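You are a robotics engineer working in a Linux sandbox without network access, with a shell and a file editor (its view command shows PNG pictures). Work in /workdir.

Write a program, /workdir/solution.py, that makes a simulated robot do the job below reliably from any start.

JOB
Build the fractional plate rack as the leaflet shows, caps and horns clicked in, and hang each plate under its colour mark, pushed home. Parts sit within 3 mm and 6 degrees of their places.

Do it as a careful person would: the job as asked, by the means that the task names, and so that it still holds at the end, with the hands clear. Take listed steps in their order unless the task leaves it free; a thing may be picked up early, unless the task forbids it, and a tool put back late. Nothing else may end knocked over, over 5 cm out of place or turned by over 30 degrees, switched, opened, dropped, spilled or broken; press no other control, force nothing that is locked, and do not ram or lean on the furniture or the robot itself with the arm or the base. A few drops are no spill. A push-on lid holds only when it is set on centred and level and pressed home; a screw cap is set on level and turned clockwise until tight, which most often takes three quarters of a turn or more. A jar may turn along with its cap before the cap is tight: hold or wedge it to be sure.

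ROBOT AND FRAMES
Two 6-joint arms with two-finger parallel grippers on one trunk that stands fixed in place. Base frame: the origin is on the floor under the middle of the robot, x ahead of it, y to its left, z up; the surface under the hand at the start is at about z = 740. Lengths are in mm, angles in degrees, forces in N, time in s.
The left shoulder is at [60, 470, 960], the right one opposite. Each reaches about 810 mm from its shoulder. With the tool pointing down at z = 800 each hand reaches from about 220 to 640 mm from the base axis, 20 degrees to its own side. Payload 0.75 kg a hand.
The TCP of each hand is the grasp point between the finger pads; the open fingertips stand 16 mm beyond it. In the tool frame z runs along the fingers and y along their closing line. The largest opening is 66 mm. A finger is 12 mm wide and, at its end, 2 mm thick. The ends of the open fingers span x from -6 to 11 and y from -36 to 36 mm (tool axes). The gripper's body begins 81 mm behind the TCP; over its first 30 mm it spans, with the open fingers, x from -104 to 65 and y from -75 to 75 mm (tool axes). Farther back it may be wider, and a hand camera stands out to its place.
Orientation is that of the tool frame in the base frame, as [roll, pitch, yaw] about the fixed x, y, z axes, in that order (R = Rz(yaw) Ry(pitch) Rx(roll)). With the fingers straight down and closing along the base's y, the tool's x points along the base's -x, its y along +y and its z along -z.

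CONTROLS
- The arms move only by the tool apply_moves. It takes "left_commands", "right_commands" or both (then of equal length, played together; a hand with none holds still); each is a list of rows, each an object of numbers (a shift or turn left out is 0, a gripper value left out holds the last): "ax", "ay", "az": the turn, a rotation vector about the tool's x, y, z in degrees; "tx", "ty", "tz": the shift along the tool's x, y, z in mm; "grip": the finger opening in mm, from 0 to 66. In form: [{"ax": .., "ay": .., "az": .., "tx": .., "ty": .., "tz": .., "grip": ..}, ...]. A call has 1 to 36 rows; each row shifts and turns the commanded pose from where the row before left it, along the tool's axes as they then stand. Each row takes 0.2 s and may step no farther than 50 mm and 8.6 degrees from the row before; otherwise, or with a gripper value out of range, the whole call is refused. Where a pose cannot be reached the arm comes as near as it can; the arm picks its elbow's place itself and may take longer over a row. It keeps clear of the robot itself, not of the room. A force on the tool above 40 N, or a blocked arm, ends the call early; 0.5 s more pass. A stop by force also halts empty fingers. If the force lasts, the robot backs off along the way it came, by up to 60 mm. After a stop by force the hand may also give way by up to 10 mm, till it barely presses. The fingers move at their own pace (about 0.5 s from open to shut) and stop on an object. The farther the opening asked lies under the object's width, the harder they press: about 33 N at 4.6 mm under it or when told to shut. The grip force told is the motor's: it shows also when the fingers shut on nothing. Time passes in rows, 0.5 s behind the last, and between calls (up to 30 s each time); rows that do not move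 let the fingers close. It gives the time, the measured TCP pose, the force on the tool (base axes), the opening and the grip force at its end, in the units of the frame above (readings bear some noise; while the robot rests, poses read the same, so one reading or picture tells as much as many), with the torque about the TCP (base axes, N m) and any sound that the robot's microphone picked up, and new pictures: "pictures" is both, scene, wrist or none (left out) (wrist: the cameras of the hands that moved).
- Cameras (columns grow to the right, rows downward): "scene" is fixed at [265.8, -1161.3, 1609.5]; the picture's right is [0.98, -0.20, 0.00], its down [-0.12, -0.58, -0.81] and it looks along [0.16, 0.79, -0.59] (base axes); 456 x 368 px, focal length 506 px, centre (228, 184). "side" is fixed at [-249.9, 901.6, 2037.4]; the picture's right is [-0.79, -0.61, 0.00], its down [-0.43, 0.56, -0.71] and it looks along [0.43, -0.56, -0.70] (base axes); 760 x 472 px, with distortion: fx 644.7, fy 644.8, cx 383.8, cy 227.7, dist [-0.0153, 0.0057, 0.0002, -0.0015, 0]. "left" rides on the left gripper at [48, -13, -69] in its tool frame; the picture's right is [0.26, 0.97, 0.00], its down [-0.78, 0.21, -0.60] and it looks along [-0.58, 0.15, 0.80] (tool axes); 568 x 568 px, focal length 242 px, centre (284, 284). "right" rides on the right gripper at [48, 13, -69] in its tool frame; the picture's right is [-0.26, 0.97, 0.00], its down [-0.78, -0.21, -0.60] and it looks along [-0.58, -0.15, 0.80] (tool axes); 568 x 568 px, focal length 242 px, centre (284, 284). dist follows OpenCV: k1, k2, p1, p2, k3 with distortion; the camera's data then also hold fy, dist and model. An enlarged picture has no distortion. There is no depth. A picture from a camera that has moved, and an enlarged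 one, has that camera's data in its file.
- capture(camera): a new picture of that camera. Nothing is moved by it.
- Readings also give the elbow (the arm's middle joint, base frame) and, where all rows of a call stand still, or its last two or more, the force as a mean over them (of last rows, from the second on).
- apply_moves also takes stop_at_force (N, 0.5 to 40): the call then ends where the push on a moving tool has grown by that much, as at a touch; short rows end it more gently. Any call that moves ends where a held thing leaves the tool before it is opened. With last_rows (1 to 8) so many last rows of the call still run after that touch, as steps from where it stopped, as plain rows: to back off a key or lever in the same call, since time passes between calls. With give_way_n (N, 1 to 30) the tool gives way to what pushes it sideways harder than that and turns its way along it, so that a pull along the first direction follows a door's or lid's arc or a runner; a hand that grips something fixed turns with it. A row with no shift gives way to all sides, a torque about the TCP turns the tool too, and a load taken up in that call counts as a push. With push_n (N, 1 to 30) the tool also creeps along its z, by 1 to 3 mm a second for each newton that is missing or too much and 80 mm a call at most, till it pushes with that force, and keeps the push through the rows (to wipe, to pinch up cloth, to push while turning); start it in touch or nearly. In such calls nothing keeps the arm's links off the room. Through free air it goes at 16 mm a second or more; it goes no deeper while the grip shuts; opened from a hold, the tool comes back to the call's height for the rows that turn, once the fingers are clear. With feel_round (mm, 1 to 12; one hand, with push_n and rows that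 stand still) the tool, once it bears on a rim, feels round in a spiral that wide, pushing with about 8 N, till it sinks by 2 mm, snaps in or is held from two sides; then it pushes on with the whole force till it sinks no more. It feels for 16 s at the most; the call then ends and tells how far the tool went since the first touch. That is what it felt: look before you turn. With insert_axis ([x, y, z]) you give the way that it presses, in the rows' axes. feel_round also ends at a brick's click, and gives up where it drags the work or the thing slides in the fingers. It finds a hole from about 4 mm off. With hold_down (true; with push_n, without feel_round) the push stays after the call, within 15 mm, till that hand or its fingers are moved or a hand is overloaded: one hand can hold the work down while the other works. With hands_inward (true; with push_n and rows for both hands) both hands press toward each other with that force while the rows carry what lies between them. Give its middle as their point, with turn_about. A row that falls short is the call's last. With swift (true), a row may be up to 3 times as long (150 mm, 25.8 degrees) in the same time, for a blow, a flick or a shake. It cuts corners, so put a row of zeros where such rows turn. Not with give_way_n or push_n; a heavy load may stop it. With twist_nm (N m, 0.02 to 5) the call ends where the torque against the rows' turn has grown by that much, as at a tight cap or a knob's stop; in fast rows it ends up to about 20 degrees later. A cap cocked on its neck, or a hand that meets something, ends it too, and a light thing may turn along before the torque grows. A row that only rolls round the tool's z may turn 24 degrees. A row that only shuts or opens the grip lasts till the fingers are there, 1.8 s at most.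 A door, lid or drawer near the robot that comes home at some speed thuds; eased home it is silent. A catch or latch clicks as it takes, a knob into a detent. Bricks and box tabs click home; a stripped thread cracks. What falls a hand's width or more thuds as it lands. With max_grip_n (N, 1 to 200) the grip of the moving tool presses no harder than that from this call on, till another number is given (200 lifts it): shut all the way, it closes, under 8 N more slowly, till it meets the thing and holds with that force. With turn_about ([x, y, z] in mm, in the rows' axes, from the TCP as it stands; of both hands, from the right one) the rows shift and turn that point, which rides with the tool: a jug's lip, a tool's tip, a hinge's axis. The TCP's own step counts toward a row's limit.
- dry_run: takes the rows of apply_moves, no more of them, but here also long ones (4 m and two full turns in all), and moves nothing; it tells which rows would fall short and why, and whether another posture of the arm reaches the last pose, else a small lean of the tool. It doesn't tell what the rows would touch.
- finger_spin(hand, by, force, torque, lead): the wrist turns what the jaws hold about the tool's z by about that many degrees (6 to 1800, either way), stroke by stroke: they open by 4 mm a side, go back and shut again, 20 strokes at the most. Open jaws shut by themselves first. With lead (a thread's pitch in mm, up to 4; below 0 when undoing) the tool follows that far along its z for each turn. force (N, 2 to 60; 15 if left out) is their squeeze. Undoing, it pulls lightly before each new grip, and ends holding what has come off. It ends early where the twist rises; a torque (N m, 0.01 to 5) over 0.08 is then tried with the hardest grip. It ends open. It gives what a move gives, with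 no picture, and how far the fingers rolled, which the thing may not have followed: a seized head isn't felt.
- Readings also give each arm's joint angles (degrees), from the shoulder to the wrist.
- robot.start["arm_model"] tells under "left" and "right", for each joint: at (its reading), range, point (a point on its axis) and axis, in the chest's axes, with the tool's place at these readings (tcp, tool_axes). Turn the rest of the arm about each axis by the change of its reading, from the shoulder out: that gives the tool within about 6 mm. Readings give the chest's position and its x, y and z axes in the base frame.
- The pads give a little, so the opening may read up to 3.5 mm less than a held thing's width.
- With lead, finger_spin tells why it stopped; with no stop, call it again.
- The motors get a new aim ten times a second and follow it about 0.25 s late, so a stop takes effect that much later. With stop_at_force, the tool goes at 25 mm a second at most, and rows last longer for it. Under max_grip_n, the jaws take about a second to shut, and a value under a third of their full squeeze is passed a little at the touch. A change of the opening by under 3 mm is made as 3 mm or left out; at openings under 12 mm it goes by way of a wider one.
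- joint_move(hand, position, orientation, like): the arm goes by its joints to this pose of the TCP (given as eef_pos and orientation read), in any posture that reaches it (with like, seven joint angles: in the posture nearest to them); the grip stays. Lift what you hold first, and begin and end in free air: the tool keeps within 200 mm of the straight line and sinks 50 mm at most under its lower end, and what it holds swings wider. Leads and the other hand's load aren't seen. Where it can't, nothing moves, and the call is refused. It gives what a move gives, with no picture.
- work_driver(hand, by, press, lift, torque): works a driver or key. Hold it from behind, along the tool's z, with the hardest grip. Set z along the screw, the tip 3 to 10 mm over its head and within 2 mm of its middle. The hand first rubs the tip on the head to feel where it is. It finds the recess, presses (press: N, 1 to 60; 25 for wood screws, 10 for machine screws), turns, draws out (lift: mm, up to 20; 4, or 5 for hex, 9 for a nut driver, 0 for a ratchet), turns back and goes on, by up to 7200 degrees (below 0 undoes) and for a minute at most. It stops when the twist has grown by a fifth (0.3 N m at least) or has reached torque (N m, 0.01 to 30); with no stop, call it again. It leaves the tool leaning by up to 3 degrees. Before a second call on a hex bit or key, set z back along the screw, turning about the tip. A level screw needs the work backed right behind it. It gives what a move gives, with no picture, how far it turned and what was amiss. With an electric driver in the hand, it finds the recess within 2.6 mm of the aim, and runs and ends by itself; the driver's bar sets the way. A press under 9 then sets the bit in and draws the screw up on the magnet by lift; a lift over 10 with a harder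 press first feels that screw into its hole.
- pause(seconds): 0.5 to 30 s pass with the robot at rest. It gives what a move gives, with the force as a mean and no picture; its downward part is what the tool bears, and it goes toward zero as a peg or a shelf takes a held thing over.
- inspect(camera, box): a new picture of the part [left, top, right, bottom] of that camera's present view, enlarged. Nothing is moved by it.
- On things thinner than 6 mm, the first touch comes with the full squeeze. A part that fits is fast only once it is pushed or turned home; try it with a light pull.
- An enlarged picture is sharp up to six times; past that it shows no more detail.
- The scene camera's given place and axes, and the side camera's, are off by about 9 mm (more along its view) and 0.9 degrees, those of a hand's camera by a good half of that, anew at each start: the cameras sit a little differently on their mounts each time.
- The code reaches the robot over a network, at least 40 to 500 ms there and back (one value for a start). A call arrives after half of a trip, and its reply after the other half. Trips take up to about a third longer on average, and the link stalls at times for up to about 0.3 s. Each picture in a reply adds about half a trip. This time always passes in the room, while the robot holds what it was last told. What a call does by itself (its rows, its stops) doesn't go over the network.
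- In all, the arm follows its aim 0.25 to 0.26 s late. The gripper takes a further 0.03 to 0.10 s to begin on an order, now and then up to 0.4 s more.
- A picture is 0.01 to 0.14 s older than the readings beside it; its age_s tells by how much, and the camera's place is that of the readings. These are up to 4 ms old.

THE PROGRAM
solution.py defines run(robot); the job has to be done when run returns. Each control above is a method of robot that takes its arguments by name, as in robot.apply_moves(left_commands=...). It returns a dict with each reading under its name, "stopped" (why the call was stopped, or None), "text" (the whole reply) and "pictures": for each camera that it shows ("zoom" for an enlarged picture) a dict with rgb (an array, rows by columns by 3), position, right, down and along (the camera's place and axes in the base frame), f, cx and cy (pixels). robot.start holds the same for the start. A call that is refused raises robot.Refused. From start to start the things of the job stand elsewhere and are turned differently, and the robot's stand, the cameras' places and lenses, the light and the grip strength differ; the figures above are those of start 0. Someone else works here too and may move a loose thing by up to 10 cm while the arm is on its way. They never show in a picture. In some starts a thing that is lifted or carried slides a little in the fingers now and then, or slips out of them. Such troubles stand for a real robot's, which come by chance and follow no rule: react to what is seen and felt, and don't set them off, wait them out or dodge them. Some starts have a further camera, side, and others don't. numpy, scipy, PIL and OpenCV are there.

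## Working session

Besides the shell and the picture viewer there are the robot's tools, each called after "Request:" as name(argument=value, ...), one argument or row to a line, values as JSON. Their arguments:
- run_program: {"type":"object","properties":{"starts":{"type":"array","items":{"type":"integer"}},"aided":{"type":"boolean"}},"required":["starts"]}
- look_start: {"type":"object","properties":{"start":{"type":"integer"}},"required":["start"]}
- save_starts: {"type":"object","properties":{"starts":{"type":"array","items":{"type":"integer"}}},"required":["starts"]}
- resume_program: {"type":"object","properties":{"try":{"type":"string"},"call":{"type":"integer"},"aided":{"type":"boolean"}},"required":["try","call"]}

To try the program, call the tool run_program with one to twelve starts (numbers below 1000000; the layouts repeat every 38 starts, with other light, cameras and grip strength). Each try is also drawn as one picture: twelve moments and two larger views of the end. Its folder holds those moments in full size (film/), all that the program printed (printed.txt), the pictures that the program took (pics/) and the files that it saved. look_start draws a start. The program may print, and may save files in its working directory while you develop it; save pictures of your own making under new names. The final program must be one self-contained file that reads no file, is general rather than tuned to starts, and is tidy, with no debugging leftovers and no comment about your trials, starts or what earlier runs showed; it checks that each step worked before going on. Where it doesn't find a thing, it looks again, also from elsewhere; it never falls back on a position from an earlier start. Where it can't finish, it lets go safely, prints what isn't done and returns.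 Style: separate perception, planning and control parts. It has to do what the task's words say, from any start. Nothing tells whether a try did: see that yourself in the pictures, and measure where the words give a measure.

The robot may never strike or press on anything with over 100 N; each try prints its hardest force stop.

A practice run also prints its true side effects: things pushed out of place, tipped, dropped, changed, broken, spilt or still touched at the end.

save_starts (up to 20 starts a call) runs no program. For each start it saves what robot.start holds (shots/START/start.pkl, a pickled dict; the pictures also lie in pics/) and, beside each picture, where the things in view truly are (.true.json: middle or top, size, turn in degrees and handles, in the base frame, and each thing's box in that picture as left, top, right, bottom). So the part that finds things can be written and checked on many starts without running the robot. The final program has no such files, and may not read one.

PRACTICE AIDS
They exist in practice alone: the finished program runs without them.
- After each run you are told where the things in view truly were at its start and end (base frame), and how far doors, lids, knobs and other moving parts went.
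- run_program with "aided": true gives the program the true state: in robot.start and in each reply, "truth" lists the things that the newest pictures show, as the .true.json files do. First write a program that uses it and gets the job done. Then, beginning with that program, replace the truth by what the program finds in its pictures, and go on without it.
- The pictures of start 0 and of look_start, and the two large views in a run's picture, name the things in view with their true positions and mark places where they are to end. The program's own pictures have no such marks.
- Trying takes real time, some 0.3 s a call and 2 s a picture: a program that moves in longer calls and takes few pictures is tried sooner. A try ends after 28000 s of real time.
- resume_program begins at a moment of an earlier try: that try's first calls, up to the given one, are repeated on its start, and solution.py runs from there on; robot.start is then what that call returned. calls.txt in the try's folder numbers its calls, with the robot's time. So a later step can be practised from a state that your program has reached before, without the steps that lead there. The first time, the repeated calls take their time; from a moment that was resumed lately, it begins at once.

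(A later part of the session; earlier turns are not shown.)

```bash
cd /workdir && ./py dev/stats.py 32
```

```text
## 032_start2 calls 22 [27, 49, 24, 30, 42, 34, 32, 32, 30, 31, 31, 30, 31, 31, 34, 35, 32, 35, 34, 3, 3, 14, 3, 4] snaps 1:20 2:20 3:25 4:21 5:26
    216/5 stopped in row 6 (right hand): the arm was blocked
    673/18 The rack is built and every plate hangs in its place.
## 032_start6 calls 22 [26, 48, 34, 31, 47, 32, 34, 33, 31, 31, 32, 30, 31, 32, 31, 31, 33, 34, 35, 3, 3, 2, 3, 5] snaps 1:20 2:20 3:25 4:21 5:21
    96/2 the right cap: the cap is out of reach
    674/18 The rack is built and every plate hangs in its place.
## 032_start9 calls 22 [16] snaps
    19/-1 bear right q0.28/41 BAD
    22/0 the panel: the panel is out of reach
    36/0 Stopped: the panel could not be put in.
    38/0 Not done: the panel, the left cap, the right cap, the horn under the white mark, the horn under the orange mar
## 032_start10 calls 22 [28, 40, 27, 32, 221] snaps 1:20 2:20 3:21
    19/-1 bear right q0.34/106 BAD
    169/4 heard: thud | stopped in row 7 (left hand): the held thing left the tool
    170/4 the horn under the orange mark: the horn has slipped from the fingers
    176/4 search for horn []
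    182/4 the horn under the orange mark: the horn is no longer where it was
    229/4 the horn under the orange mark: the horn has not clicked in
    248/4 stopped in row 5 (left hand): the arm was blocked
    250/4 the horn under the orange mark: the horn has not clicked in
    314/4 stopped in row 5 (left hand): the arm was blocked
    318/4 the horn under the orange mark: the horn has not clicked in
    341/4 Stopped: the horn under the orange mark could not be put in.
    351/4 left hand out of reach: row 3 (row 3: the arm would meet the robot's body; short by 13.0 mm and 1.0 degrees)
    352/4 left hand out of reach: row 3 (row 3: the arm would meet the robot's body; short by 12.0 mm and 0.0 degrees)
    353/4 left hand out of reach: row 2 (row 2: the arm would meet the robot's body; short by 3.0 mm and 0.0 degrees)
    361/4 left hand out of reach: row 3 (row 3: the arm would meet the robot's body; short by 5.0 mm and 0.0 degrees)
    367/4 left hand out of reach: row 1 (row 1: the arm would meet the robot's body; short by 18.0 mm and 1.0 degrees)
    367/4 Not done: the horn under the orange mark, the horn under the teal mark, the bumper under the orange mark, the 
## 032_start14 calls 22 [27, 46, 25, 31, 51, 59, 56, 32, 33, 75, 91] snaps 1:20 2:20 3:21 4:17 5:21
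    210/5 the horn under the teal mark: the fingers did not close on the horn
    287/6 stopped in row 3 (left hand): the force on the tool changed by as much as was asked
    287/6 the bumper under the orange mark: the left arm has met something
    298/6 stopped in row 3 (left hand): the force on the tool changed by as much as was asked
    298/6 the bumper under the orange mark: the left arm has met something
    398/9 orange plate 1: the orange has caught on the horn
    440/9 stopped in row 3 (left hand): the force on the tool changed by as much as was asked
    440/9 orange plate 1: the left arm has met something
    474/10 orange plate 2: the orange has caught on the horn
    530/10 bear right q0.45/1285 BAD
    535/10 orange plate 2: the orange has caught on the horn
    535/10 Stopped: orange plate 2 could not be put in.
    548/10 Not done: orange plate 2, orange plate 3, orange plate 4, teal plate 1, teal plate 2, teal plate 3, teal plate
## 032_start23 calls 22 [27, 42, 29, 33, 52, 31, 37, 32, 30, 32, 33, 31, 33, 31, 33, 31, 32, 44, 44, 3, 3, 17, 3, 4] snaps 1:20 2:20 3:21 4:21 5:21
    709/18 The rack is built and every plate hangs in its place.
## 032_start34 calls 22 [28, 45, 45, 32, 78, 35, 37, 33, 32, 31, 31, 32, 31, 30, 32, 32, 32, 45, 34, 3, 3, 3, 3, 5] snaps 1:20 2:20 3:25 4:21 5:26
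    180/4 stopped in row 5 (right hand): the held thing left the tool
    181/4 the horn under the orange mark: the horn has slipped from the fingers
    187/4 search for horn []
    189/4 meas horn q0.32/117 BAD
    199/4 the horn under the orange mark: the fingers did not close on the horn
    645/17 stopped in row 7 (left hand): the held thing left the tool
    646/17 white plate 1: the white has slipped from the fingers
    734/18 The rack is built and every plate hangs in its place.
## 032_start101 calls 22 [23, 25, 24, 31, 32, 32, 38, 33, 31, 32, 31, 46, 34, 31, 35, 37, 35, 46, 43, 3, 3, 3, 2, 5] snaps 1:20 2:20 3:25 4:21 5:25
    361/11 stopped in row 5 (left hand): the held thing left the tool
    362/11 orange plate 3: the orange has slipped from the fingers
    677/18 The rack is built and every plate hangs in its place.
```

```bash
cd /workdir && dev/lg 32 140 260 10
```

```text
140 r push 17 moved [0.9 -0.2 -0.2 0.2 0.2 -0.1] F[-11.1 -2. 3.6] g46.4
141 TEXT heard: snap
141 r push 21 moved [1.1 -0.2 0.4 0.1 0.1 0.1] F[-14.5 -9.4 5.6] g46.4
142 r push 0 moved [-0.2 -0.1 0. -0.1 -0.1 -0.] F[0.3 -1.7 0.] g46.4
143 l push 0 moved [0.1 -0.4 0.3 -0.1 0.2 -0.2] F[1.5 -1.7 -0.9] g0.0
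144 l move 28 err [0. 0.5 -1.1 -0.3 0. 0.] F[2.7 -1.9 -4.2] g0.0
145 r grip 55.4 -> 55.4 0.0N
146 r move 71 err [-1.6 0.6 -2. -0.2 0. -0.1] F[7.6 9.1 -3.3] g55.4
148 rack q0.79 sure 0.9 d[0.1 0.1 0. 0. 0. 0.] at [0. 0. 0.] [0. 0. 0.] 
149 guesses 35@-32.1,68 32@-32.8,68 -14@-41.8,67
149 meas horn q0.85/100 d[0.1 -0.6 -0.6 -0. -0.3 0.2] at [-32.1 -112.6 67.7] r[9.5 -0.2 0.2] 
149 === STEP 4 the horn under the orange mark
149 grasp horn 0.0 right w47.4 q[6 51 65 12 64 6] z[0. 0.2 -1.]
150 r move 354 err [-1.6 0.2 -6.3 0.2 0.8 -0.] F[-10.3 -0.2 0.9] g65.4
152 r move 31 err [0.5 2. 0.7 0.1 0.1 0.3] F[1.1 -0.6 3.] g65.4
154 r move 34 err [-0.3 0.1 -0.4 0.1 0. 0.2] F[1.1 -0.3 3.6] g65.4
155 r grip 0 -> 46.6 29.6N
156 r move 55 err [-1.6 -0.3 -4.6 -0.1 0.6 -0.3] F[1.5 -0.6 -6.2] g46.6
157 r move 413 err [-2.7 -1.5 -2.4 -0.9 -0.1 0.2] F[-6.8 -5.8 1.2] g46.6
158 grasp horn 3.0 left w47.4 q[-53 21 87 -30 33 38] z[0.2 -0.7 -0.7]
159 l move 199 err [-1.7 2. -1.9 0.3 -0.2 -0.2] F[-0.4 -0.1 2.] g65.9
161 l move 39 err [-0.9 -0. -1.6 0.4 0.2 -0.2] F[-4.3 8.1 -1.8] g65.9
163 l move 32 err [1.4 0.7 -1.5 0.3 -0. -0.] F[-5.9 7.9 -1.1] g65.9
164 l move 3 err [0.6 -0.5 0.7 -0.1 -0. 0.2] F[-5.4 8.6 -1.4] g65.9
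165 l grip 0 -> 46.4 29.8N
166 r grip 55.4 -> 55.5 0.1N
167 r move 71 err [1.6 0.6 -0.7 0.1 0.3 -0.] F[8.1 5.9 -4.7] g55.5
167 carry 2.2 left w47.4 q[-60 39 108 94 52 52] z[0.9 0.1 -0.5]
168 r move 346 err [-3.7 -0.6 -2.8 0.4 0.3 -0.] F[4. 1.1 0.9] g55.5
169 TEXT heard: thud | stopped in row 7 (left hand): the held thing left the tool; the commanded pose is now the measured one
170 l move 29 err [0.3 0.5 -1.3 -0.1 0.1 -0.1] F[5.7 -8.5 -1.8] g0.0
the horn under the orange mark: the horn has slipped from the fingers
172 rack q0.72 sure 1.0 d[0.2 -0.2 0. 0. 0. -0.2] at [0. 0. 0.] [0. 0. 0.] 
176 search for horn []
178 guesses -30@-108.8,24 -42@-114.0,24 -52@-110.9,24 2@-107.6,24 6@-107.8,24 -65@-108.0,24 -44@-109.7,24 -44@-109.7,24 -47@-96.5,24
178 meas horn q0.58/308 d[-1.5 -2.2 0.7 0.2 0. -0.] at [-109.8 -4.7 26.9] r[0.3 -90. -0.1] 
178 search horn True
178 grasp horn 0.1 right w47.4 q[62 44 80 -28 34 58] z[0.4 0.3 -0.9]
179 l move 410 err [-1.9 -1.2 -2.7 -1.2 -0. -0.2] F[5.7 -1.9 2.1] g0.0
180 r move 488 err [1.1 -4.7 -8.4 -1.3 -0.1 -0.] F[-3.3 -8.4 3.1] g65.4
182 r move 9 err [0.6 1. -1.5 -0.4 -0.1 0.3] F[2.1 1.6 -3.3] g65.4
the horn under the orange mark: the horn is no longer where it was
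184 rack q0.75 sure 0.5 d[-0.1 0.1 0. 0. 0. 0.] at [0. 0. 0.] [0. 0. 0.] 
188 grasp horn 0.1 right w47.4 q[62 44 79 -28 35 58] z[0.4 0.3 -0.9]
189 r move 6 err [0.1 -0.2 -1.3 -0.2 -0.2 0.3] F[0.1 -0.7 -5.6] g65.4
191 r move 39 err [1.3 -0.6 -1.3 -0.1 0. -0.4] F[-5.4 -9.4 3.1] g65.4
193 r move 33 err [-1. -0.8 -1.5 -0.1 -0. -0.2] F[-6.2 -9. 2.7] g65.4
194 r move 3 err [1.2 -0.1 -0.6 -0.2 0.1 -0.] F[-6.1 -10.8 2.6] g65.4
195 r grip 0 -> 46.7 29.9N
196 r move 56 err [-0.2 -0.2 -3.4 -0.4 0.3 0.1] F[-0.7 -0.1 -6.4] g46.7
197 r move 125 err [0.2 -3. -3. -0.8 -0. 0.5] F[8.5 7.1 -4.3] g46.7
198 grasp horn 3.2 left w47.4 q[-43 27 94 -79 46 -82] z[-0.1 -0.9 -0.5]
199 l move 398 err [0.2 -0.2 -1.7 0.5 0.1 0.1] F[-5.8 5.2 1.1] g65.6
201 l move 40 err [0.7 -0.1 -1.5 0.3 0. -0.2] F[-5.9 6.1 1.5] g65.6
203 l move 28 err [0.5 0.4 -0.8 0.1 -0.1 0.2] F[-4.9 6.4 1.2] g65.6
204 l grip 0 -> 46.7 30.0N
205 r grip 55.4 -> 55.7 0.1N
206 r move 73 err [0.1 -0.2 0.6 0. 0. -0.1] F[7.4 7. -0.4] g55.7
206 carry 1.5 left w47.4 q[-55 34 108 86 39 55] z[0.8 -0. -0.6]
207 r move 352 err [-2.4 0.6 -0.1 0.7 0.4 -0.3] F[5.6 2. 2.2] g55.7
209 l move 208 err [0.8 1.3 -0.3 0. 0.2 0.2] F[-4.9 4.4 2.7] g46.7
210 r move 432 err [1.4 -2.7 -4.5 -0.7 0.1 0.1] F[-3.2 -5.1 3.3] g65.8
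213 l move 10 err [-0.7 -2.3 -0.1 0.1 -0. -0.2] F[-4.8 5.6 1.9] g46.7
214 l move 1 err [-0.4 -1.1 -0.8 0. -0.1 0.3] F[-4.3 5.7 1.7] g46.7
215 l move 2 err [0.7 -0.7 1.4 -0.2 0.1 0.3] F[-4.8 6.9 2.5] g46.7
216 l move 3 err [-0.1 1. -1. 0. 0.1 0.1] F[-4.5 5.9 1.8] g46.7
216 touch plan right [-2.9 77.5 114.9] [0.2 0.9 -0.5] [-0.7 0.5 0.6] q [44 55 59 73 31 46]
217 r move 179 err [-2. -3.9 -12.1 -1. 0.8 0.2] F[-10.5 -9.4 4.] g0.0
219 r move 9 err [0.1 0.2 -3.5 -0.3 0.4 -0.2] F[-8.7 -8.7 3.5] g0.0
220 r touch 8 err [0.9 1.7 4.8 0.5 -0.2 -0.2] F[-2.1 -2. 5.] g0.0
221 r push 18 moved [1.1 0. -0.6 0.1 -0.1 -0.2] F[-2. -2.1 22.8] g0.0
222 l touch 11 err [-4.1 -1.5 -0.9 0.1 0.3 -0.2] F[-9.4 7.8 3.7] g46.7
223 l push 17 moved [-0.1 1. -3.3 0.2 0.3 0.] F[-9.6 2.2 3.1] g46.7
224 l push 21 moved [0.3 0.4 -1.8 0.3 0.3 0.1] F[-13. 6.6 5.] g46.6
225 l push 25 moved [0.1 -0.1 -1.9 0.3 0.3 -0.] F[-12.3 6.2 5.1] g46.6
226 l push 0 moved [-0.7 1.1 -0.4 0.1 0.2 0.3] F[-2.2 4.2 0.9] g46.6
227 r push 0 moved [1.1 1.1 2.1 0.2 -0.3 0.] F[5.3 4.9 -2.] g0.0
228 r move 22 err [0.3 0.5 -3.4 -0.1 0.3 0.] F[10.3 8.7 -5.8] g0.0
229 l move 24 err [-0.9 -0.2 -0.8 0.5 -0. -0.2] F[5.8 -5.8 -1.2] g46.6
the horn under the orange mark: the horn has not clicked in
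231 rack q0.79 sure 1.5 d[0.2 0.3 0. 0. 0. 0.] at [0. 0. 0.] [0. 0. 0.] 
231 carry 1.5 left w47.4 q[-55 34 108 85 39 56] z[0.8 0. -0.7]
232 r move 584 err [-2.1 -1.3 -1.7 0.7 0.4 -0.1] F[5.9 1.6 2.] g0.0
233 l move 8 err [-0.5 -0.2 0.4 -0.1 0.3 0.1] F[4.7 -7.5 -0.1] g46.6
234 r move 433 err [-0.5 -2.3 -3.9 -0.4 0.3 0.1] F[-4.2 -5.9 3.6] g65.4
237 l move 13 err [-0.1 -0.2 -0.1 -0.2 -0.1 0.2] F[-5.6 6.2 2.1] g46.6
237 touch plan right [-2.9 77.5 114.9] [0.2 0.9 -0.5] [-0.7 0.5 0.6] q [44 55 58 73 31 46]
238 r move 183 err [-0. -3.8 -11.3 -1.1 0.9 0.] F[-8.5 -9.7 3.5] g0.0
240 r move 7 err [0.7 1.9 0.6 0.3 -0.4 -0.3] F[1.6 -0.6 2.6] g0.0
241 r move 4 err [-0.4 0. -2.8 -0.4 0.4 -0.] F[-3.1 -2.4 3.6] g0.0
242 r touch 9 err [1.3 0.4 4.5 0.3 -0.1 -0.2] F[-2.2 -2. 5.9] g0.0
243 r push 18 moved [0.4 -0.1 -0.4 0.1 0.2 -0.1] F[-2.8 -2. 20.9] g0.0
244 l touch 10 err [-4.8 -1.9 -1.8 0. 0.2 -0.2] F[-8.3 6.5 2.5] g46.6
245 l push 17 moved [0.5 -0.3 -2.5 -0.2 0.1 0.1] F[-10.7 1.9 5.6] g46.6
246 l push 21 moved [0.3 0.2 -2.5 -0.1 0.1 -0.1] F[-9.5 3.2 4.2] g46.6
247 l push 25 moved [-0.1 -0.6 -1.6 -0.1 0.2 0.] F[-13.9 3.1 7.8] g46.6
248 TEXT stopped in row 5 (left hand): the arm was blocked; the commanded pose is now the measured one
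248 l push 29 moved [-0.4 -0.2 -0.5 0. 0.3 -0.] F[-1.3 1.8 0.] g46.6
249 r push 0 moved [-1.8 1.4 33.3 0.3 -0.7 0.4] F[2.8 3.3 -6.2] g0.0
249 r move 33 err [-0.4 1.8 6.9 0.8 -0.5 0.1] F[2.8 3.3 -6.2] g0.0
250 l move 22 err [0.4 0.4 -0.3 0.1 -0.1 -0.3] F[5.5 -6.2 -1.2] g46.6
the horn under the orange mark: the horn has not clicked in
252 rack q0.79 sure 3.5 d[0.3 0.5 0. 0. 0. -0.1] at [0.3 0.5 0.] [0. 0. -0.1] 
252 carry 1.4 left w47.4 q[-55 33 108 84 38 58] z[0.7 -0. -0.7]
253 r move 583 err [-3.2 0.2 -0.5 1.3 -0.5 -0.2] F[6.9 1.9 1.8] g0.0
254 l move 9 err [-0.1 0.8 -0.3 0.2 0.2 -0.1] F[4.7 -5.8 -0.5] g46.6
255 r move 434 err [4.1 0.5 0.9 -0.2 -0.3 -0.1] F[-4.8 -5.6 4.1] g65.9
258 l move 12 err [-0.5 -1. 0.1 -0.3 -0.2 -0.] F[-5. 5.5 3.] g46.6
259 l move 0 err [-0.2 -0.8 -0. 0.1 0. -0.2] F[-4. 6.7 3.3] g46.6
259 touch plan right [-2.5 78. 114.9] [0.2 0.9 -0.5] [-0.7 0.5 0.6] q [44 56 58 73 32 46]
260 r move 181 err [2.8 -3.4 -6. -0.8 0.1 -0.1] F[-10.2 -10.2 3.3] g0.0
```

```bash
cd /workdir && dev/lg 32 118 141 10; dev/lg 32 260 370 10 | cut -c1-170; ls runs/032_start10 | head -80; ls runs/032_start10/pics | wc -l
```

```text
118 r move 164 err [-1.5 -0.1 -2.3 -0.2 0.5 0.1] F[6.9 5. -4.1] g65.6
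120 r move 36 err [-0.7 -0.1 0.9 0.1 0. -0.1] F[-8. -3.5 2.5] g65.6
122 r move 35 err [-0.3 -1.2 -0.6 0.2 0.2 0.] F[-8.4 -3.6 3.9] g65.6
123 r grip 0 -> 46.4 30.0N
124 r move 55 err [-0.7 -1.1 -5.3 -0.2 0.3 -0.3] F[-0.9 -0.8 -6.2] g46.4
124 carry 2.2 right w47.4 q[52 39 84 -34 44 81] z[0.5 0. -0.9]
125 l move 521 err [-0.9 0.3 0.7 -1. -0.2 0.] F[5.8 -0.5 2.5] g65.6
126 r move 252 err [1.4 -2.5 -1.9 -0.7 -0.2 -0.1] F[-6.8 -8.9 2.6] g46.4
127 l move 443 err [-0.4 0.6 -3.5 0.9 -0.4 -0.1] F[0.1 8.2 0.8] g65.6
130 r move 8 err [-1.4 -0.9 -1. -0.1 -0. -0.3] F[-6.7 -9.4 0.9] g46.4
131 r move 2 err [0.2 -0.4 -0.6 0. 0. 0.2] F[-6.9 -8.6 0.9] g46.4
131 touch plan left [2.7 -45.4 112.9] [0. -0.7 -0.7] [-1. 0. -0.] q [-38 50 59 -46 50 -12]
132 l move 277 err [-0.4 0.7 -9.1 0.9 0.7 -0.1] F[-10.7 8.7 1.9] g0.0
134 l move 3 err [0.2 -1.7 1.9 -0.3 0.1 -0.] F[1.2 -1.5 4.1] g0.0
135 l move 4 err [1.5 1.1 0.2 0. 0.1 0.2] F[0.6 -1.7 2.8] g0.0
136 l move 3 err [-0. 0.7 -2.8 0.2 0.1 -0.3] F[2. -1.6 3.5] g0.0
137 l touch 11 err [0.5 0.4 1.9 -0. -0.1 -0.2] F[2.8 -1.8 4.8] g0.0
138 l push 18 moved [0.4 -0.3 -0.4 -0.4 0.3 0.3] F[-3.9 2.6 22.6] g0.0
139 r touch 14 err [0. -0.2 -0.5 -0.1 0.2 -0.1] F[-7.7 -9.6 1.4] g46.4
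140 r push 17 moved [0.9 -0.2 -0.2 0.2 0.2 -0.1] F[-11.1 -2. 3.6] g46.4
141 TEXT heard: snap
141 r push 21 moved [1.1 -0.2 0.4 0.1 0.1 0.1] F[-14.5 -9.4 5.6] g46.4
260 r move 181 err [2.8 -3.4 -6. -0.8 0.1 -0.1] F[-10.2 -10.2 3.3] g0.0
262 r move 14 err [-0.4 0.1 -5.1 -0.6 0.8 -0.2] F[-7.3 -7.5 4.2] g0.0
263 r move 7 err [0.5 1.2 2.1 0.2 -0. -0.1] F[-1.5 -1.6 3.1] g0.0
264 r move 1 err [-0. 0.1 1.7 0.3 -0.3 -0.1] F[-0.4 0.5 3.9] g0.0
265 r touch 13 err [1.3 1.1 4.4 0.3 -0.2 -0.3] F[-9.7 -9.3 6.] g0.0
266 r push 18 moved [0.4 -0.2 -0.6 -0. 0.1 -0.] F[-10.8 -11.7 25.1] g0.0
267 l touch 9 err [-5.1 -1.5 -1.9 -0.1 0.2 -0.1] F[-11. 8.7 4.] g46.6
268 l push 17 moved [0. 0.3 -3.5 0.1 0.2 0.4] F[-11.6 3.4 5.9] g46.6
269 l push 21 moved [0.3 0.3 -3.7 0.4 0.2 0.1] F[-14.3 7.7 5.7] g46.6
270 l push 0 moved [-0.1 -0.1 -0.2 -0.1 0.1 0.1] F[-4.8 6.6 0.7] g46.6
271 r push 0 moved [0.9 0.8 0.4 0.2 -0.1 -0.1] F[-0.1 -0.4 0.9] g0.0
272 r move 22 err [-2.3 -0.6 -6.3 -0.5 0.5 0.2] F[6.1 5.8 -6.2] g0.0
273 l move 20 err [2. 0.4 -0.8 0.1 -0. 0.3] F[5.6 -5.4 -1.] g46.6
the horn under the orange mark: the horn has not clicked in
275 rack q0.75 sure 3.1 d[-0.1 -0.1 0. 0. 0. 0.1] at [0.1 0.3 0.] [0. 0. 0.] 
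275 carry 1.4 left w47.4 q[-55 33 108 84 38 58] z[0.7 -0. -0.7]
276 r move 584 err [-1.7 -1.7 -1.2 1.2 -0.2 -0.4] F[6.4 2. 1.4] g0.0
277 l move 9 err [-0.8 -0. -0.3 0.3 -0.1 0.2] F[4.7 -8.1 -0.3] g46.6
278 r move 434 err [1.9 -0.2 1.8 0.1 -0.4 -0.2] F[-2.5 -3.8 3.2] g65.6
281 l move 10 err [-1.9 -1.7 0.5 -0.1 -0.3 -0.1] F[-5. 5.3 2.1] g46.6
282 l move 3 err [-0.6 0.6 0.8 -0.1 0.1 0.] F[-3.9 5.8 -0.1] g46.6
282 touch plan right [-2.8 77.8 114.9] [0.2 0.9 -0.5] [-0.7 0.5 0.6] q [44 55 58 73 31 46]
283 r move 181 err [1.6 -2. -7.7 -0.7 0.3 -0.] F[-10.7 -10.2 3.5] g0.0
285 r move 10 err [0.7 0.1 -1.6 -0.6 0.1 -0.2] F[-1.7 -3. 3.5] g0.0
286 r touch 10 err [0.4 2. 4.4 0.6 -0.3 0.] F[-3.8 -2.7 6.6] g0.0
287 r push 18 moved [1.2 -0.2 -0.7 0.1 0. -0.4] F[-3.3 -3.4 20.7] g0.0
288 l touch 11 err [-4.5 -1.7 -1.1 -0.1 0.4 -0.2] F[-9.6 8.2 4.3] g46.6
289 l push 17 moved [0.2 -0.3 -2.9 0.2 0.3 0.2] F[-13.2 5.5 6.4] g46.6
290 l push 21 moved [0.2 0.3 -3.6 0. 0.2 0.3] F[-12.3 4.9 5.] g46.6
291 l push 25 moved [0.1 0.1 -2. 0.1 0.2 0.] F[-12.9 5.5 5.9] g46.6
292 l push 0 moved [-0.1 0.6 -0.5 0.1 0.2 0.1] F[-1.4 2.6 0.4] g46.6
293 r push 0 moved [0.6 0.6 0.7 0.2 0.2 -0.1] F[-1.6 -1.4 -0.1] g0.0
294 r move 25 err [-0.2 0.3 -1.8 0.1 0.2 -0.1] F[9.1 8.8 -4.7] g0.0
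295 l move 22 err [1.1 -0.1 -0.3 0.4 0.1 0.2] F[5.2 -5.9 -0.7] g46.6
the horn under the orange mark: the horn has not clicked in
297 rack q0.77 sure 0.8 d[0. 0. 0. 0. 0. -0.] at [0.1 0.3 0.] [0. 0. 0.] 
297 carry 1.4 left w47.4 q[-55 33 107 82 37 60] z[0.7 -0. -0.7]
298 r move 585 err [-1.1 -2.5 -2.1 1. -0.1 -0.4] F[6.8 0. 1.8] g0.0
299 l move 10 err [-0.3 0.1 -0.3 0. 0.2 0.1] F[4.7 -6.5 -0.1] g46.6
300 r move 435 err [1.6 -0.4 1. -0.2 -0.1 -0.2] F[-4.2 -6.2 3.6] g65.8
303 l move 11 err [-0.6 -1.3 -0.6 -0.2 -0.3 -0.3] F[-6.2 5.7 1.3] g46.6
304 l move 2 err [0.7 0.5 -0. -0.2 0.1 -0.1] F[-4.8 6.2 1.7] g46.6
304 touch plan right [2.8 47.3 115.4] [0.2 0.7 -0.7] [-0.7 -0.4 -0.6] q [44 53 54 39 39 -15]
305 r move 168 err [1.8 -2.3 -6.6 -0.6 0.5 -0.5] F[-12.2 -11.6 0.6] g0.0
307 r move 9 err [-0.1 1.1 1.2 0.2 -0.1 0.1] F[2.5 2.7 3.4] g0.0
308 r touch 14 err [0.8 2.1 3.3 0.4 -0.2 0.] F[2.5 1.8 5.] g0.0
309 r push 18 moved [0.5 0.3 -0.4 0. -0. -0.] F[-10.4 -9.3 22.4] g0.0
310 l touch 10 err [-4.2 -1.4 -1.6 0.1 0.4 -0.2] F[-11.6 8. 3.9] g46.6
311 l push 17 moved [0.1 -0.7 -0.5 -0.3 0.1 0.4] F[-11.3 3.4 5.1] g46.6
312 l push 21 moved [0.1 0.1 -0.2 0.2 0.2 -0.1] F[-11.6 1. 4.6] g46.6
313 l push 25 moved [0.1 -0. -0.1 0.1 0.1 0.1] F[-13.5 4.2 5.8] g46.6
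314 TEXT stopped in row 5 (left hand): the arm was blocked; the commanded pose is now the measured one
314 l push 29 moved [-0.3 -0.1 -0.2 0.2 0.3 0.] F[-1.5 2.2 -0.5] g46.6
315 r push 18 moved [-0.4 0.1 -0.2 -0.1 0.1 0.1] F[-9.3 -9.8 22.4] g0.0
316 TEXT stopped in row 5 (left hand): the arm was blocked; the commanded pose is now the measured one
316 l push 33 moved [0.1 -0.4 -0.1 -0.3 0. 0.] F[-1.4 2.5 -0.5] g46.6
317 r push 0 moved [-4. -4.3 29.2 -0.9 0. 0.3] F[5.3 5.6 -4.1] g0.0
317 r move 30 err [-1.4 0.1 1.3 -0.1 -0.1 0.1] F[5.3 5.6 -4.1] g0.0
318 l move 22 err [0.8 1. -0.8 0. -0. -0.3] F[5. -6.4 -0.6] g46.6
the horn under the orange mark: the horn has not clicked in
320 rack q0.79 sure 4.0 d[0.5 0.2 0. 0. 0. -0.1] at [0.7 0.5 0.] [0. 0. -0.] 
320 carry 1.4 left w47.4 q[-54 33 107 79 37 63] z[0.7 0. -0.7]
321 r move 559 err [-3. -0.2 -1. 1.4 -0.1 -0.1] F[6.2 1.2 1.8] g0.0
322 l move 4 err [-0. 0.6 -0.2 0.3 0.1 0.] F[5. -6.7 -0.5] g46.6
323 r move 435 err [1.5 1.2 -0.3 -0.1 -0.2 0.2] F[-3.3 -3.8 3.2] g65.6
326 l move 11 err [-0.1 -0.9 0.3 -0.1 -0.1 0.1] F[-5.4 6.6 1.1] g46.6
326 touch plan right [3.4 47.5 115.4] [0.2 0.7 -0.7] [-0.7 -0.4 -0.6] q [44 53 53 38 39 -14]
327 r move 169 err [0. -2.4 -6.1 -0.7 0.5 0.2] F[-12.5 -11.5 1.3] g0.0
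329 r move 7 err [0.5 0.2 2. 0. -0.1 -0.1] F[1.4 1.3 4.] g0.0
330 r touch 15 err [1.5 1.8 2.8 0.4 -0.3 -0.1] F[4.3 2.9 4.8] g0.0
331 r push 18 moved [1.3 0.8 -0.3 0.3 0. -0.3] F[-5.5 -4.1 22.] g0.0
332 l move 2 err [-0.8 0.1 0.8 -0.3 0.1 0.1] F[-5.5 6.7 2.2] g46.6
333 l touch 13 err [-4.3 -1.7 -1.3 -0. 0.2 -0.1] F[-10.4 8.7 4.4] g46.6
334 l push 17 moved [0.2 0.5 -1.5 0.3 0.1 0.1] F[-13.6 6.9 4.4] g46.6
335 l push 21 moved [0.3 0.3 -1.4 0.1 0.1 -0.] F[-12.7 1.7 6.1] g46.6
336 l push 25 moved [-0.1 -0.4 -1.2 0. 0.1 -0.] F[-15.7 5. 6.2] g46.6
337 l push 29 moved [0.3 0.5 -3.2 0.2 0.2 0.1] F[-12.5 6.8 5.8] g46.6
338 l push 0 moved [-0.1 -0.1 -0.1 0. -0. 0.] F[-3. 3.6 -0.2] g46.6
339 r push 0 moved [1.1 0.7 0.4 0.3 -0.2 -0.3] F[6.4 5.7 1.] g0.0
340 r move 22 err [-0.5 -0.9 -7.5 -0.4 0.3 -0.1] F[-0.3 -0.5 -5.9] g0.0
341 l move 24 err [-0.2 0.5 -1.6 0.1 -0. -0.2] F[5.3 -7.8 -0.3] g46.4
the horn under the orange mark: the horn has not clicked in
Stopped: the horn under the orange mark could not be put in.
341 carry 6.6 left w47.4 q[-74 55 72 47 75 56] z[0.6 0.4 -0.7]
342 r move 560 err [-2.8 0.5 -1.6 0.9 -0.4 -0.] F[6.2 1.6 3.4] g0.0
343 l move 132 err [1.6 0.3 -3. 0.5 -0.2 -0.2] F[-2.6 11.2 1.9] g46.4
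344 r move 314 err [0.6 0.6 1. -0.1 -0.8 0.1] F[1.8 -0.5 1.7] g65.8
347 l move 32 err [0.3 0.8 0.7 0.1 -0.1 0.] F[-0.2 -1. 1.7] g46.4
350 l move 7 err [1.4 1.1 -0.7 -0.1 0.2 0.2] F[-1.1 6.9 1.2] g46.4
351 TEXT left hand out of reach, approached as far as the arm can: row 3 (row 3: the arm would meet the robot's body; short by 13.0 mm and 1.0 degrees)
351 l move 6 err [1.7 0.3 5.3 -0.3 0.1 0.3] F[0.2 0.3 0.] g46.4
352 TEXT left hand out of reach, approached as far as the arm can: row 3 (row 3: the arm would meet the robot's body; short by 12.0 mm and 0.0 degrees)
353 TEXT left hand out of reach, approached as far as the arm can: row 2 (row 2: the arm would meet the robot's body; short by 3.0 mm and 0.0 degrees)
353 carry 10.2 left w47.4 q[-74 60 61 43 84 68] z[0.5 0.5 -0.7]
354 r move 316 err [-3.5 -0.5 -0.9 1. 0.3 -0.2] F[-0.1 0.8 -4.8] g65.8
356 carry 13.1 left w47.4 q[-74 60 61 43 84 68] z[0.5 0.5 -0.7]
357 l move 13 err [-1.1 1.5 -1.5 -0.2 -0. 0.] F[-4.2 13. 1.6] g46.4
359 l move 33 err [-0.3 0.6 -1.2 -0.1 -0.1 0.1] F[-3.5 12.2 2.1] g46.4
361 TEXT left hand out of reach, approached as far as the arm can: row 3 (row 3: the arm would meet the robot's body; short by 5.0 mm and 0.0 degrees)
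361 l move 1 err [1. -1. 7.3 -0.4 -0.4 -0.2] F[-0.4 3.6 1.3] g46.4
362 l move 1 err [0.7 -0.8 6.9 -0.4 -0.3 -0.2] F[-2. 8.5 1.4] g46.4
363 l move 6 err [-0.3 1.4 1.9 0.5 0.1 -0.3] F[-1.7 11.7 2.2] g46.4
364 l move 2 err [-0.3 -0.2 1.7 -0.1 0.1 -0.1] F[-3.4 9.8 2.6] g46.4
365 l touch 20 err [-0.8 0.9 0.3 -0. 0.2 -0.] F[-3.3 10.3 2.4] g46.4
366 l grip 55.4 -> 55.4 0.0N
367 TEXT left hand out of reach, approached as far as the arm can: row 1 (row 1: the arm would meet the robot's body; short by 18.0 mm and 1.0 degrees)
Not done: the horn under the orange mark, the horn under the teal mark, the bumper under the orange mark, the bumper under the teal mark, the bumper under the white mark,
370 cpu 81
calls.txt
d014_panel.jpg
d018_leaflet.jpg
d019_bear.jpg
d020_cap.jpg
d022_cap.jpg
d050_panel.jpg
d090_cap.jpg
d117_cap.jpg
d149_horn.jpg
d178_horn.jpg
film
film.png
log.txt
pics
printed.txt
search176.pkl
solution.py
state00.pkl
state01.pkl
state02.pkl
state03.pkl
state04.pkl
view014.pkl
view018.pkl
view020.pkl
view022.pkl
view050.pkl
view090.pkl
view117.pkl
view149.pkl
view178.pkl
242
```

View /workdir/runs/032_start10/film.png

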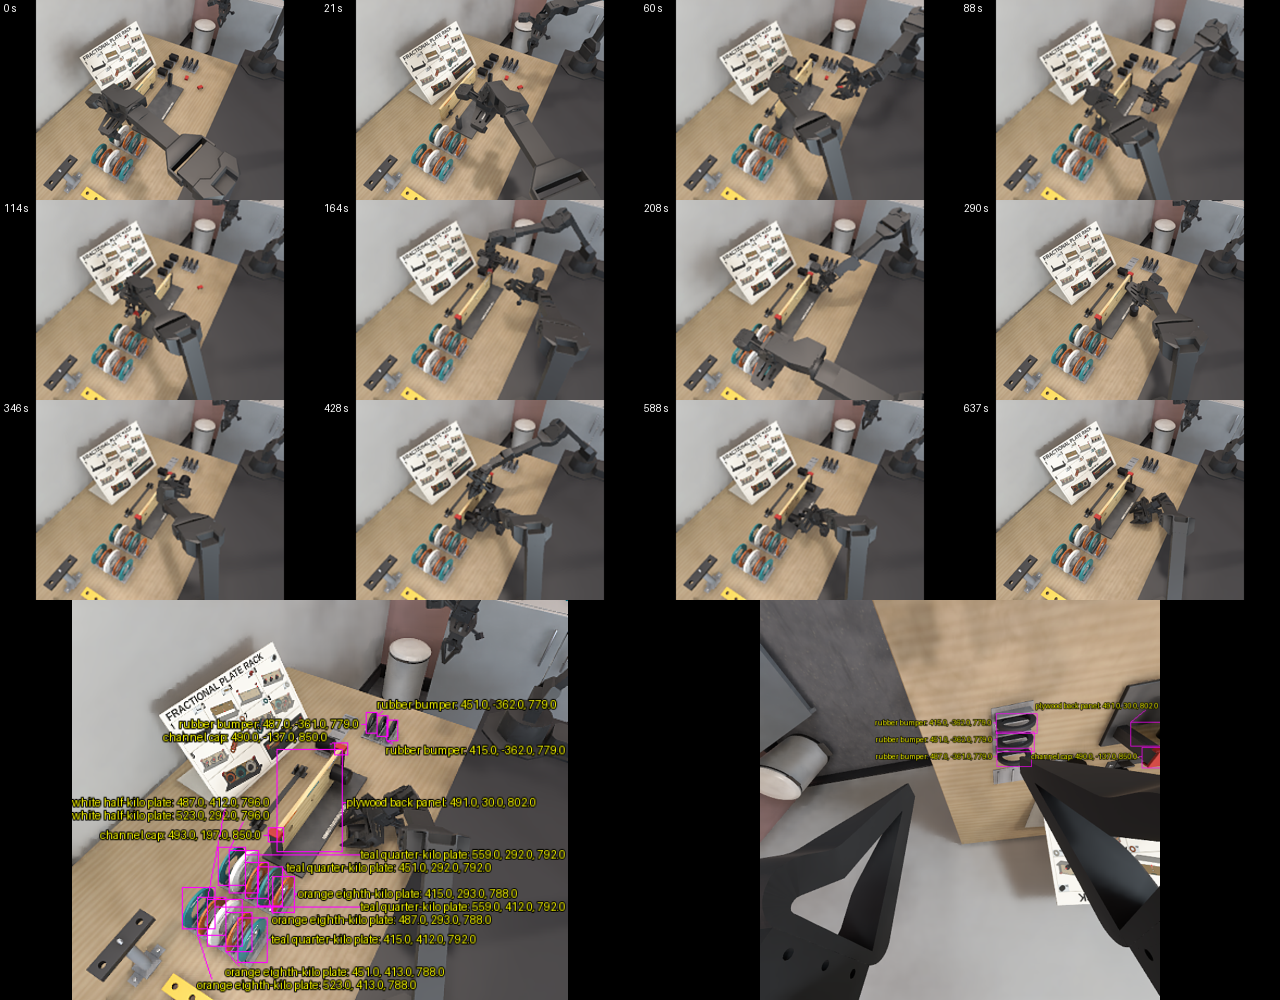

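```bash
cd /workdir && ls runs/032_start10/pics | tail -130 | grep png | tr '\n' ' '; cat dev/mont.py; sed -n 170,235p runs/032_start10/calls.txt | cut -c1-100
```

```text
153_right.png 154_zoom.png 159_left.png 174_left.png 175_right.png 176_right.png 179_right.png 181_right.png 187_right.png 189_left.png 191_left.png 201_left.png 202_right.png 203_scene.png 204_right.png 205_left.png 206_side.png 207_zoom.png 208_zoom.png 211_right.png 214_left.png 215_right.png 216_scene.png 217_right.png 218_left.png 219_side.png 221_right.png 223_right.png 230_right.png 232_left.png 234_left.png 244_left.png 245_zoom.png 252_right.png 265_left.png 266_right.png 270_left.png 271_zoom.png 275_right.png 288_left.png 289_right.png 293_left.png 294_zoom.png 298_right.png 312_left.png 313_right.png 318_left.png 319_zoom.png 323_right.png 336_left.png 337_right.png 341_left.png 342_zoom.png 346_right.png 360_left.png 361_right.png 366_left.png 367_zoom.png 370_right.png 388_left.png 389_zoom.png 391_left.png 392_zoom.png 401_left.png 403_left.png import sys,cv2,numpy as np
def mont(files,out,cols=2,rot=True,scale=1.0):
    ims=[]
    for f in files:
        im=cv2.imread(f) if isinstance(f,str) else f
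        if rot and im.shape[0]==im.shape[1]: im=im[::-1,::-1]
        ims.append(im)
    H=max(i.shape[0] for i in ims);W=max(i.shape[1] for i in ims)
    rows=(len(ims)+cols-1)//cols
    o=np.zeros((rows*H,cols*W,3),np.uint8)
    for k,i in enumerate(ims): o[k//cols*H:k//cols*H+i.shape[0],k%cols*W:k%cols*W+i.shape[1]]=i
    if scale!=1: o=cv2.resize(o,None,fx=scale,fy=scale,interpolation=cv2.INTER_AREA if scale<1 else cv2.INTER_CUBIC)
    cv2.imwrite(out,o)
if __name__=='__main__':
    mont(sys.argv[3:],sys.argv[1],int(sys.argv[2]))
170 288.6 s apply_moves
171 288.8 s capture
172 289.2 s capture
173 289.8 s capture
174 290.1 s capture
175 290.6 s capture
176 291.0 s capture
177 292.0 s inspect
178 292.3 s inspect
179 299.3 s apply_moves
180 303.2 s apply_moves
181 303.5 s capture
182 305.2 s apply_moves
183 305.4 s capture
184 305.9 s capture
185 306.6 s capture
186 307.0 s capture
187 307.5 s capture
188 308.0 s capture
189 311.3 s apply_moves
190 311.5 s capture
191 313.4 s apply_moves
192 313.7 s capture
193 315.6 s apply_moves
194 317.1 s apply_moves
195 318.7 s apply_moves
196 320.5 s apply_moves
197 328.0 s apply_moves
198 328.2 s capture
199 333.2 s apply_moves
200 333.4 s capture
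201 335.2 s apply_moves
202 335.4 s capture
203 337.0 s apply_moves
204 338.7 s apply_moves
205 339.8 s apply_moves
206 341.7 s apply_moves
207 346.1 s apply_moves
208 354.2 s apply_moves
209 356.8 s apply_moves
210 361.2 s apply_moves
211 361.4 s capture
212 361.9 s inspect
213 363.8 s apply_moves
214 365.3 s apply_moves
215 366.9 s apply_moves
216 368.4 s apply_moves
217 374.4 s apply_moves
218 374.6 s capture
219 376.5 s apply_moves
220 378.1 s apply_moves
221 379.3 s apply_moves
222 381.2 s apply_moves
223 382.9 s apply_moves
224 384.6 s apply_moves
225 386.6 s apply_moves
226 387.5 s apply_moves
227 388.9 s apply_moves
228 390.2 s apply_moves
229 391.6 s apply_moves
230 391.8 s capture
231 392.3 s capture
232 397.1 s apply_moves
233 398.3 s apply_moves
234 402.7 s apply_moves
235 402.9 s capture
```

```bash
cd /workdir/runs/032_start10/pics && ../../../py ../../../dev/mont.py /workdir/tmp/a.png 3 154_zoom.png 245_zoom.png 252_right.png 271_zoom.png 367_zoom.png 203_scene.png
```

```text
python3.13: can't open file '/workdir/../../../dev/mont.py': [Errno 2] No such file or directory
```

View /workdir/tmp/a.png

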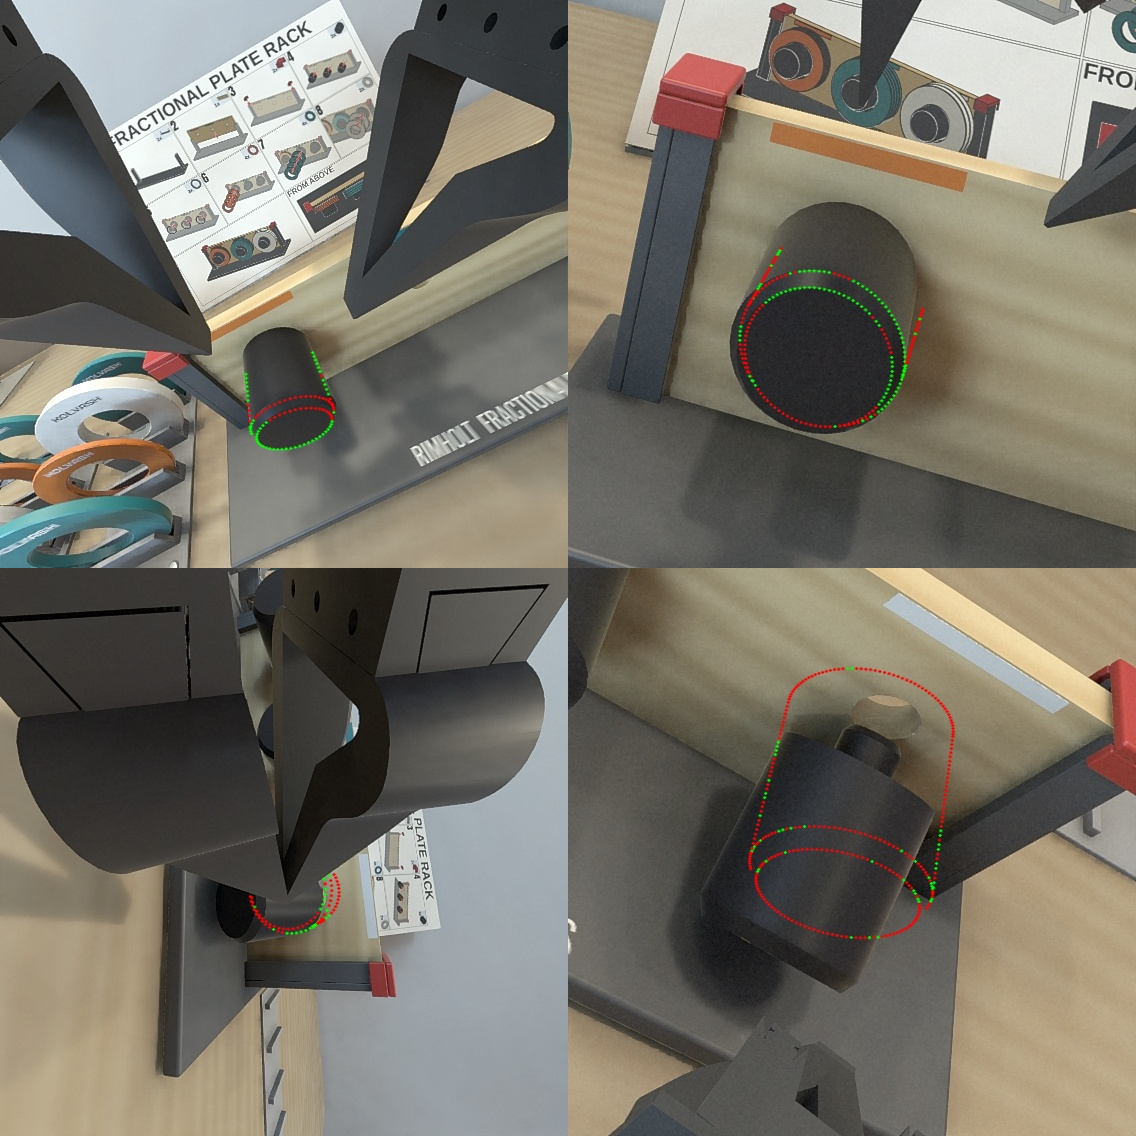

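```bash
cd /workdir && P=runs/032_start10/pics && ./py dev/mont.py tmp/a.png 3 $P/154_zoom.png $P/245_zoom.png $P/252_right.png $P/271_zoom.png $P/367_zoom.png $P/203_scene.png && echo ok
```

```text
ok
```

View /workdir/tmp/a.png

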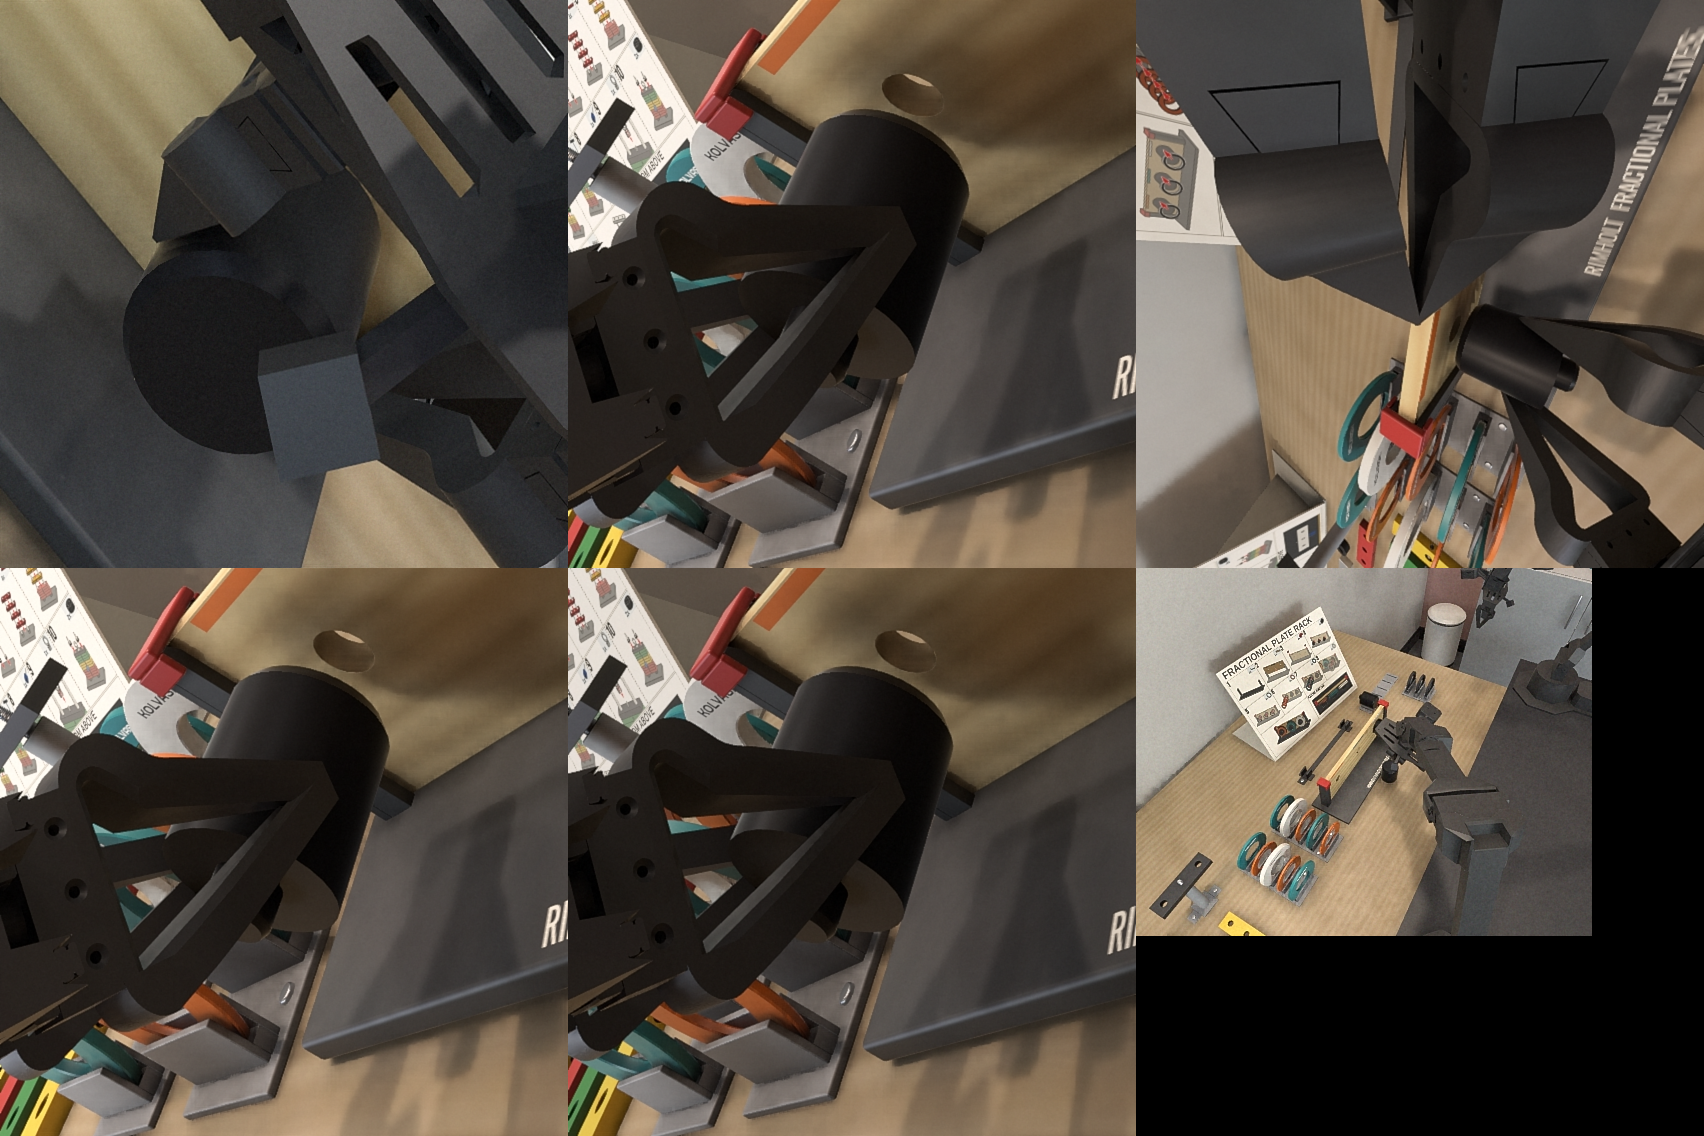

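```bash
cd /workdir && P=runs/032_start10/pics && ./py dev/mont.py tmp/a.png 3 $P/207_zoom.png $P/208_zoom.png $P/211_right.png $P/223_right.png $P/230_right.png $P/232_left.png && echo ok
```

```text
ok
```

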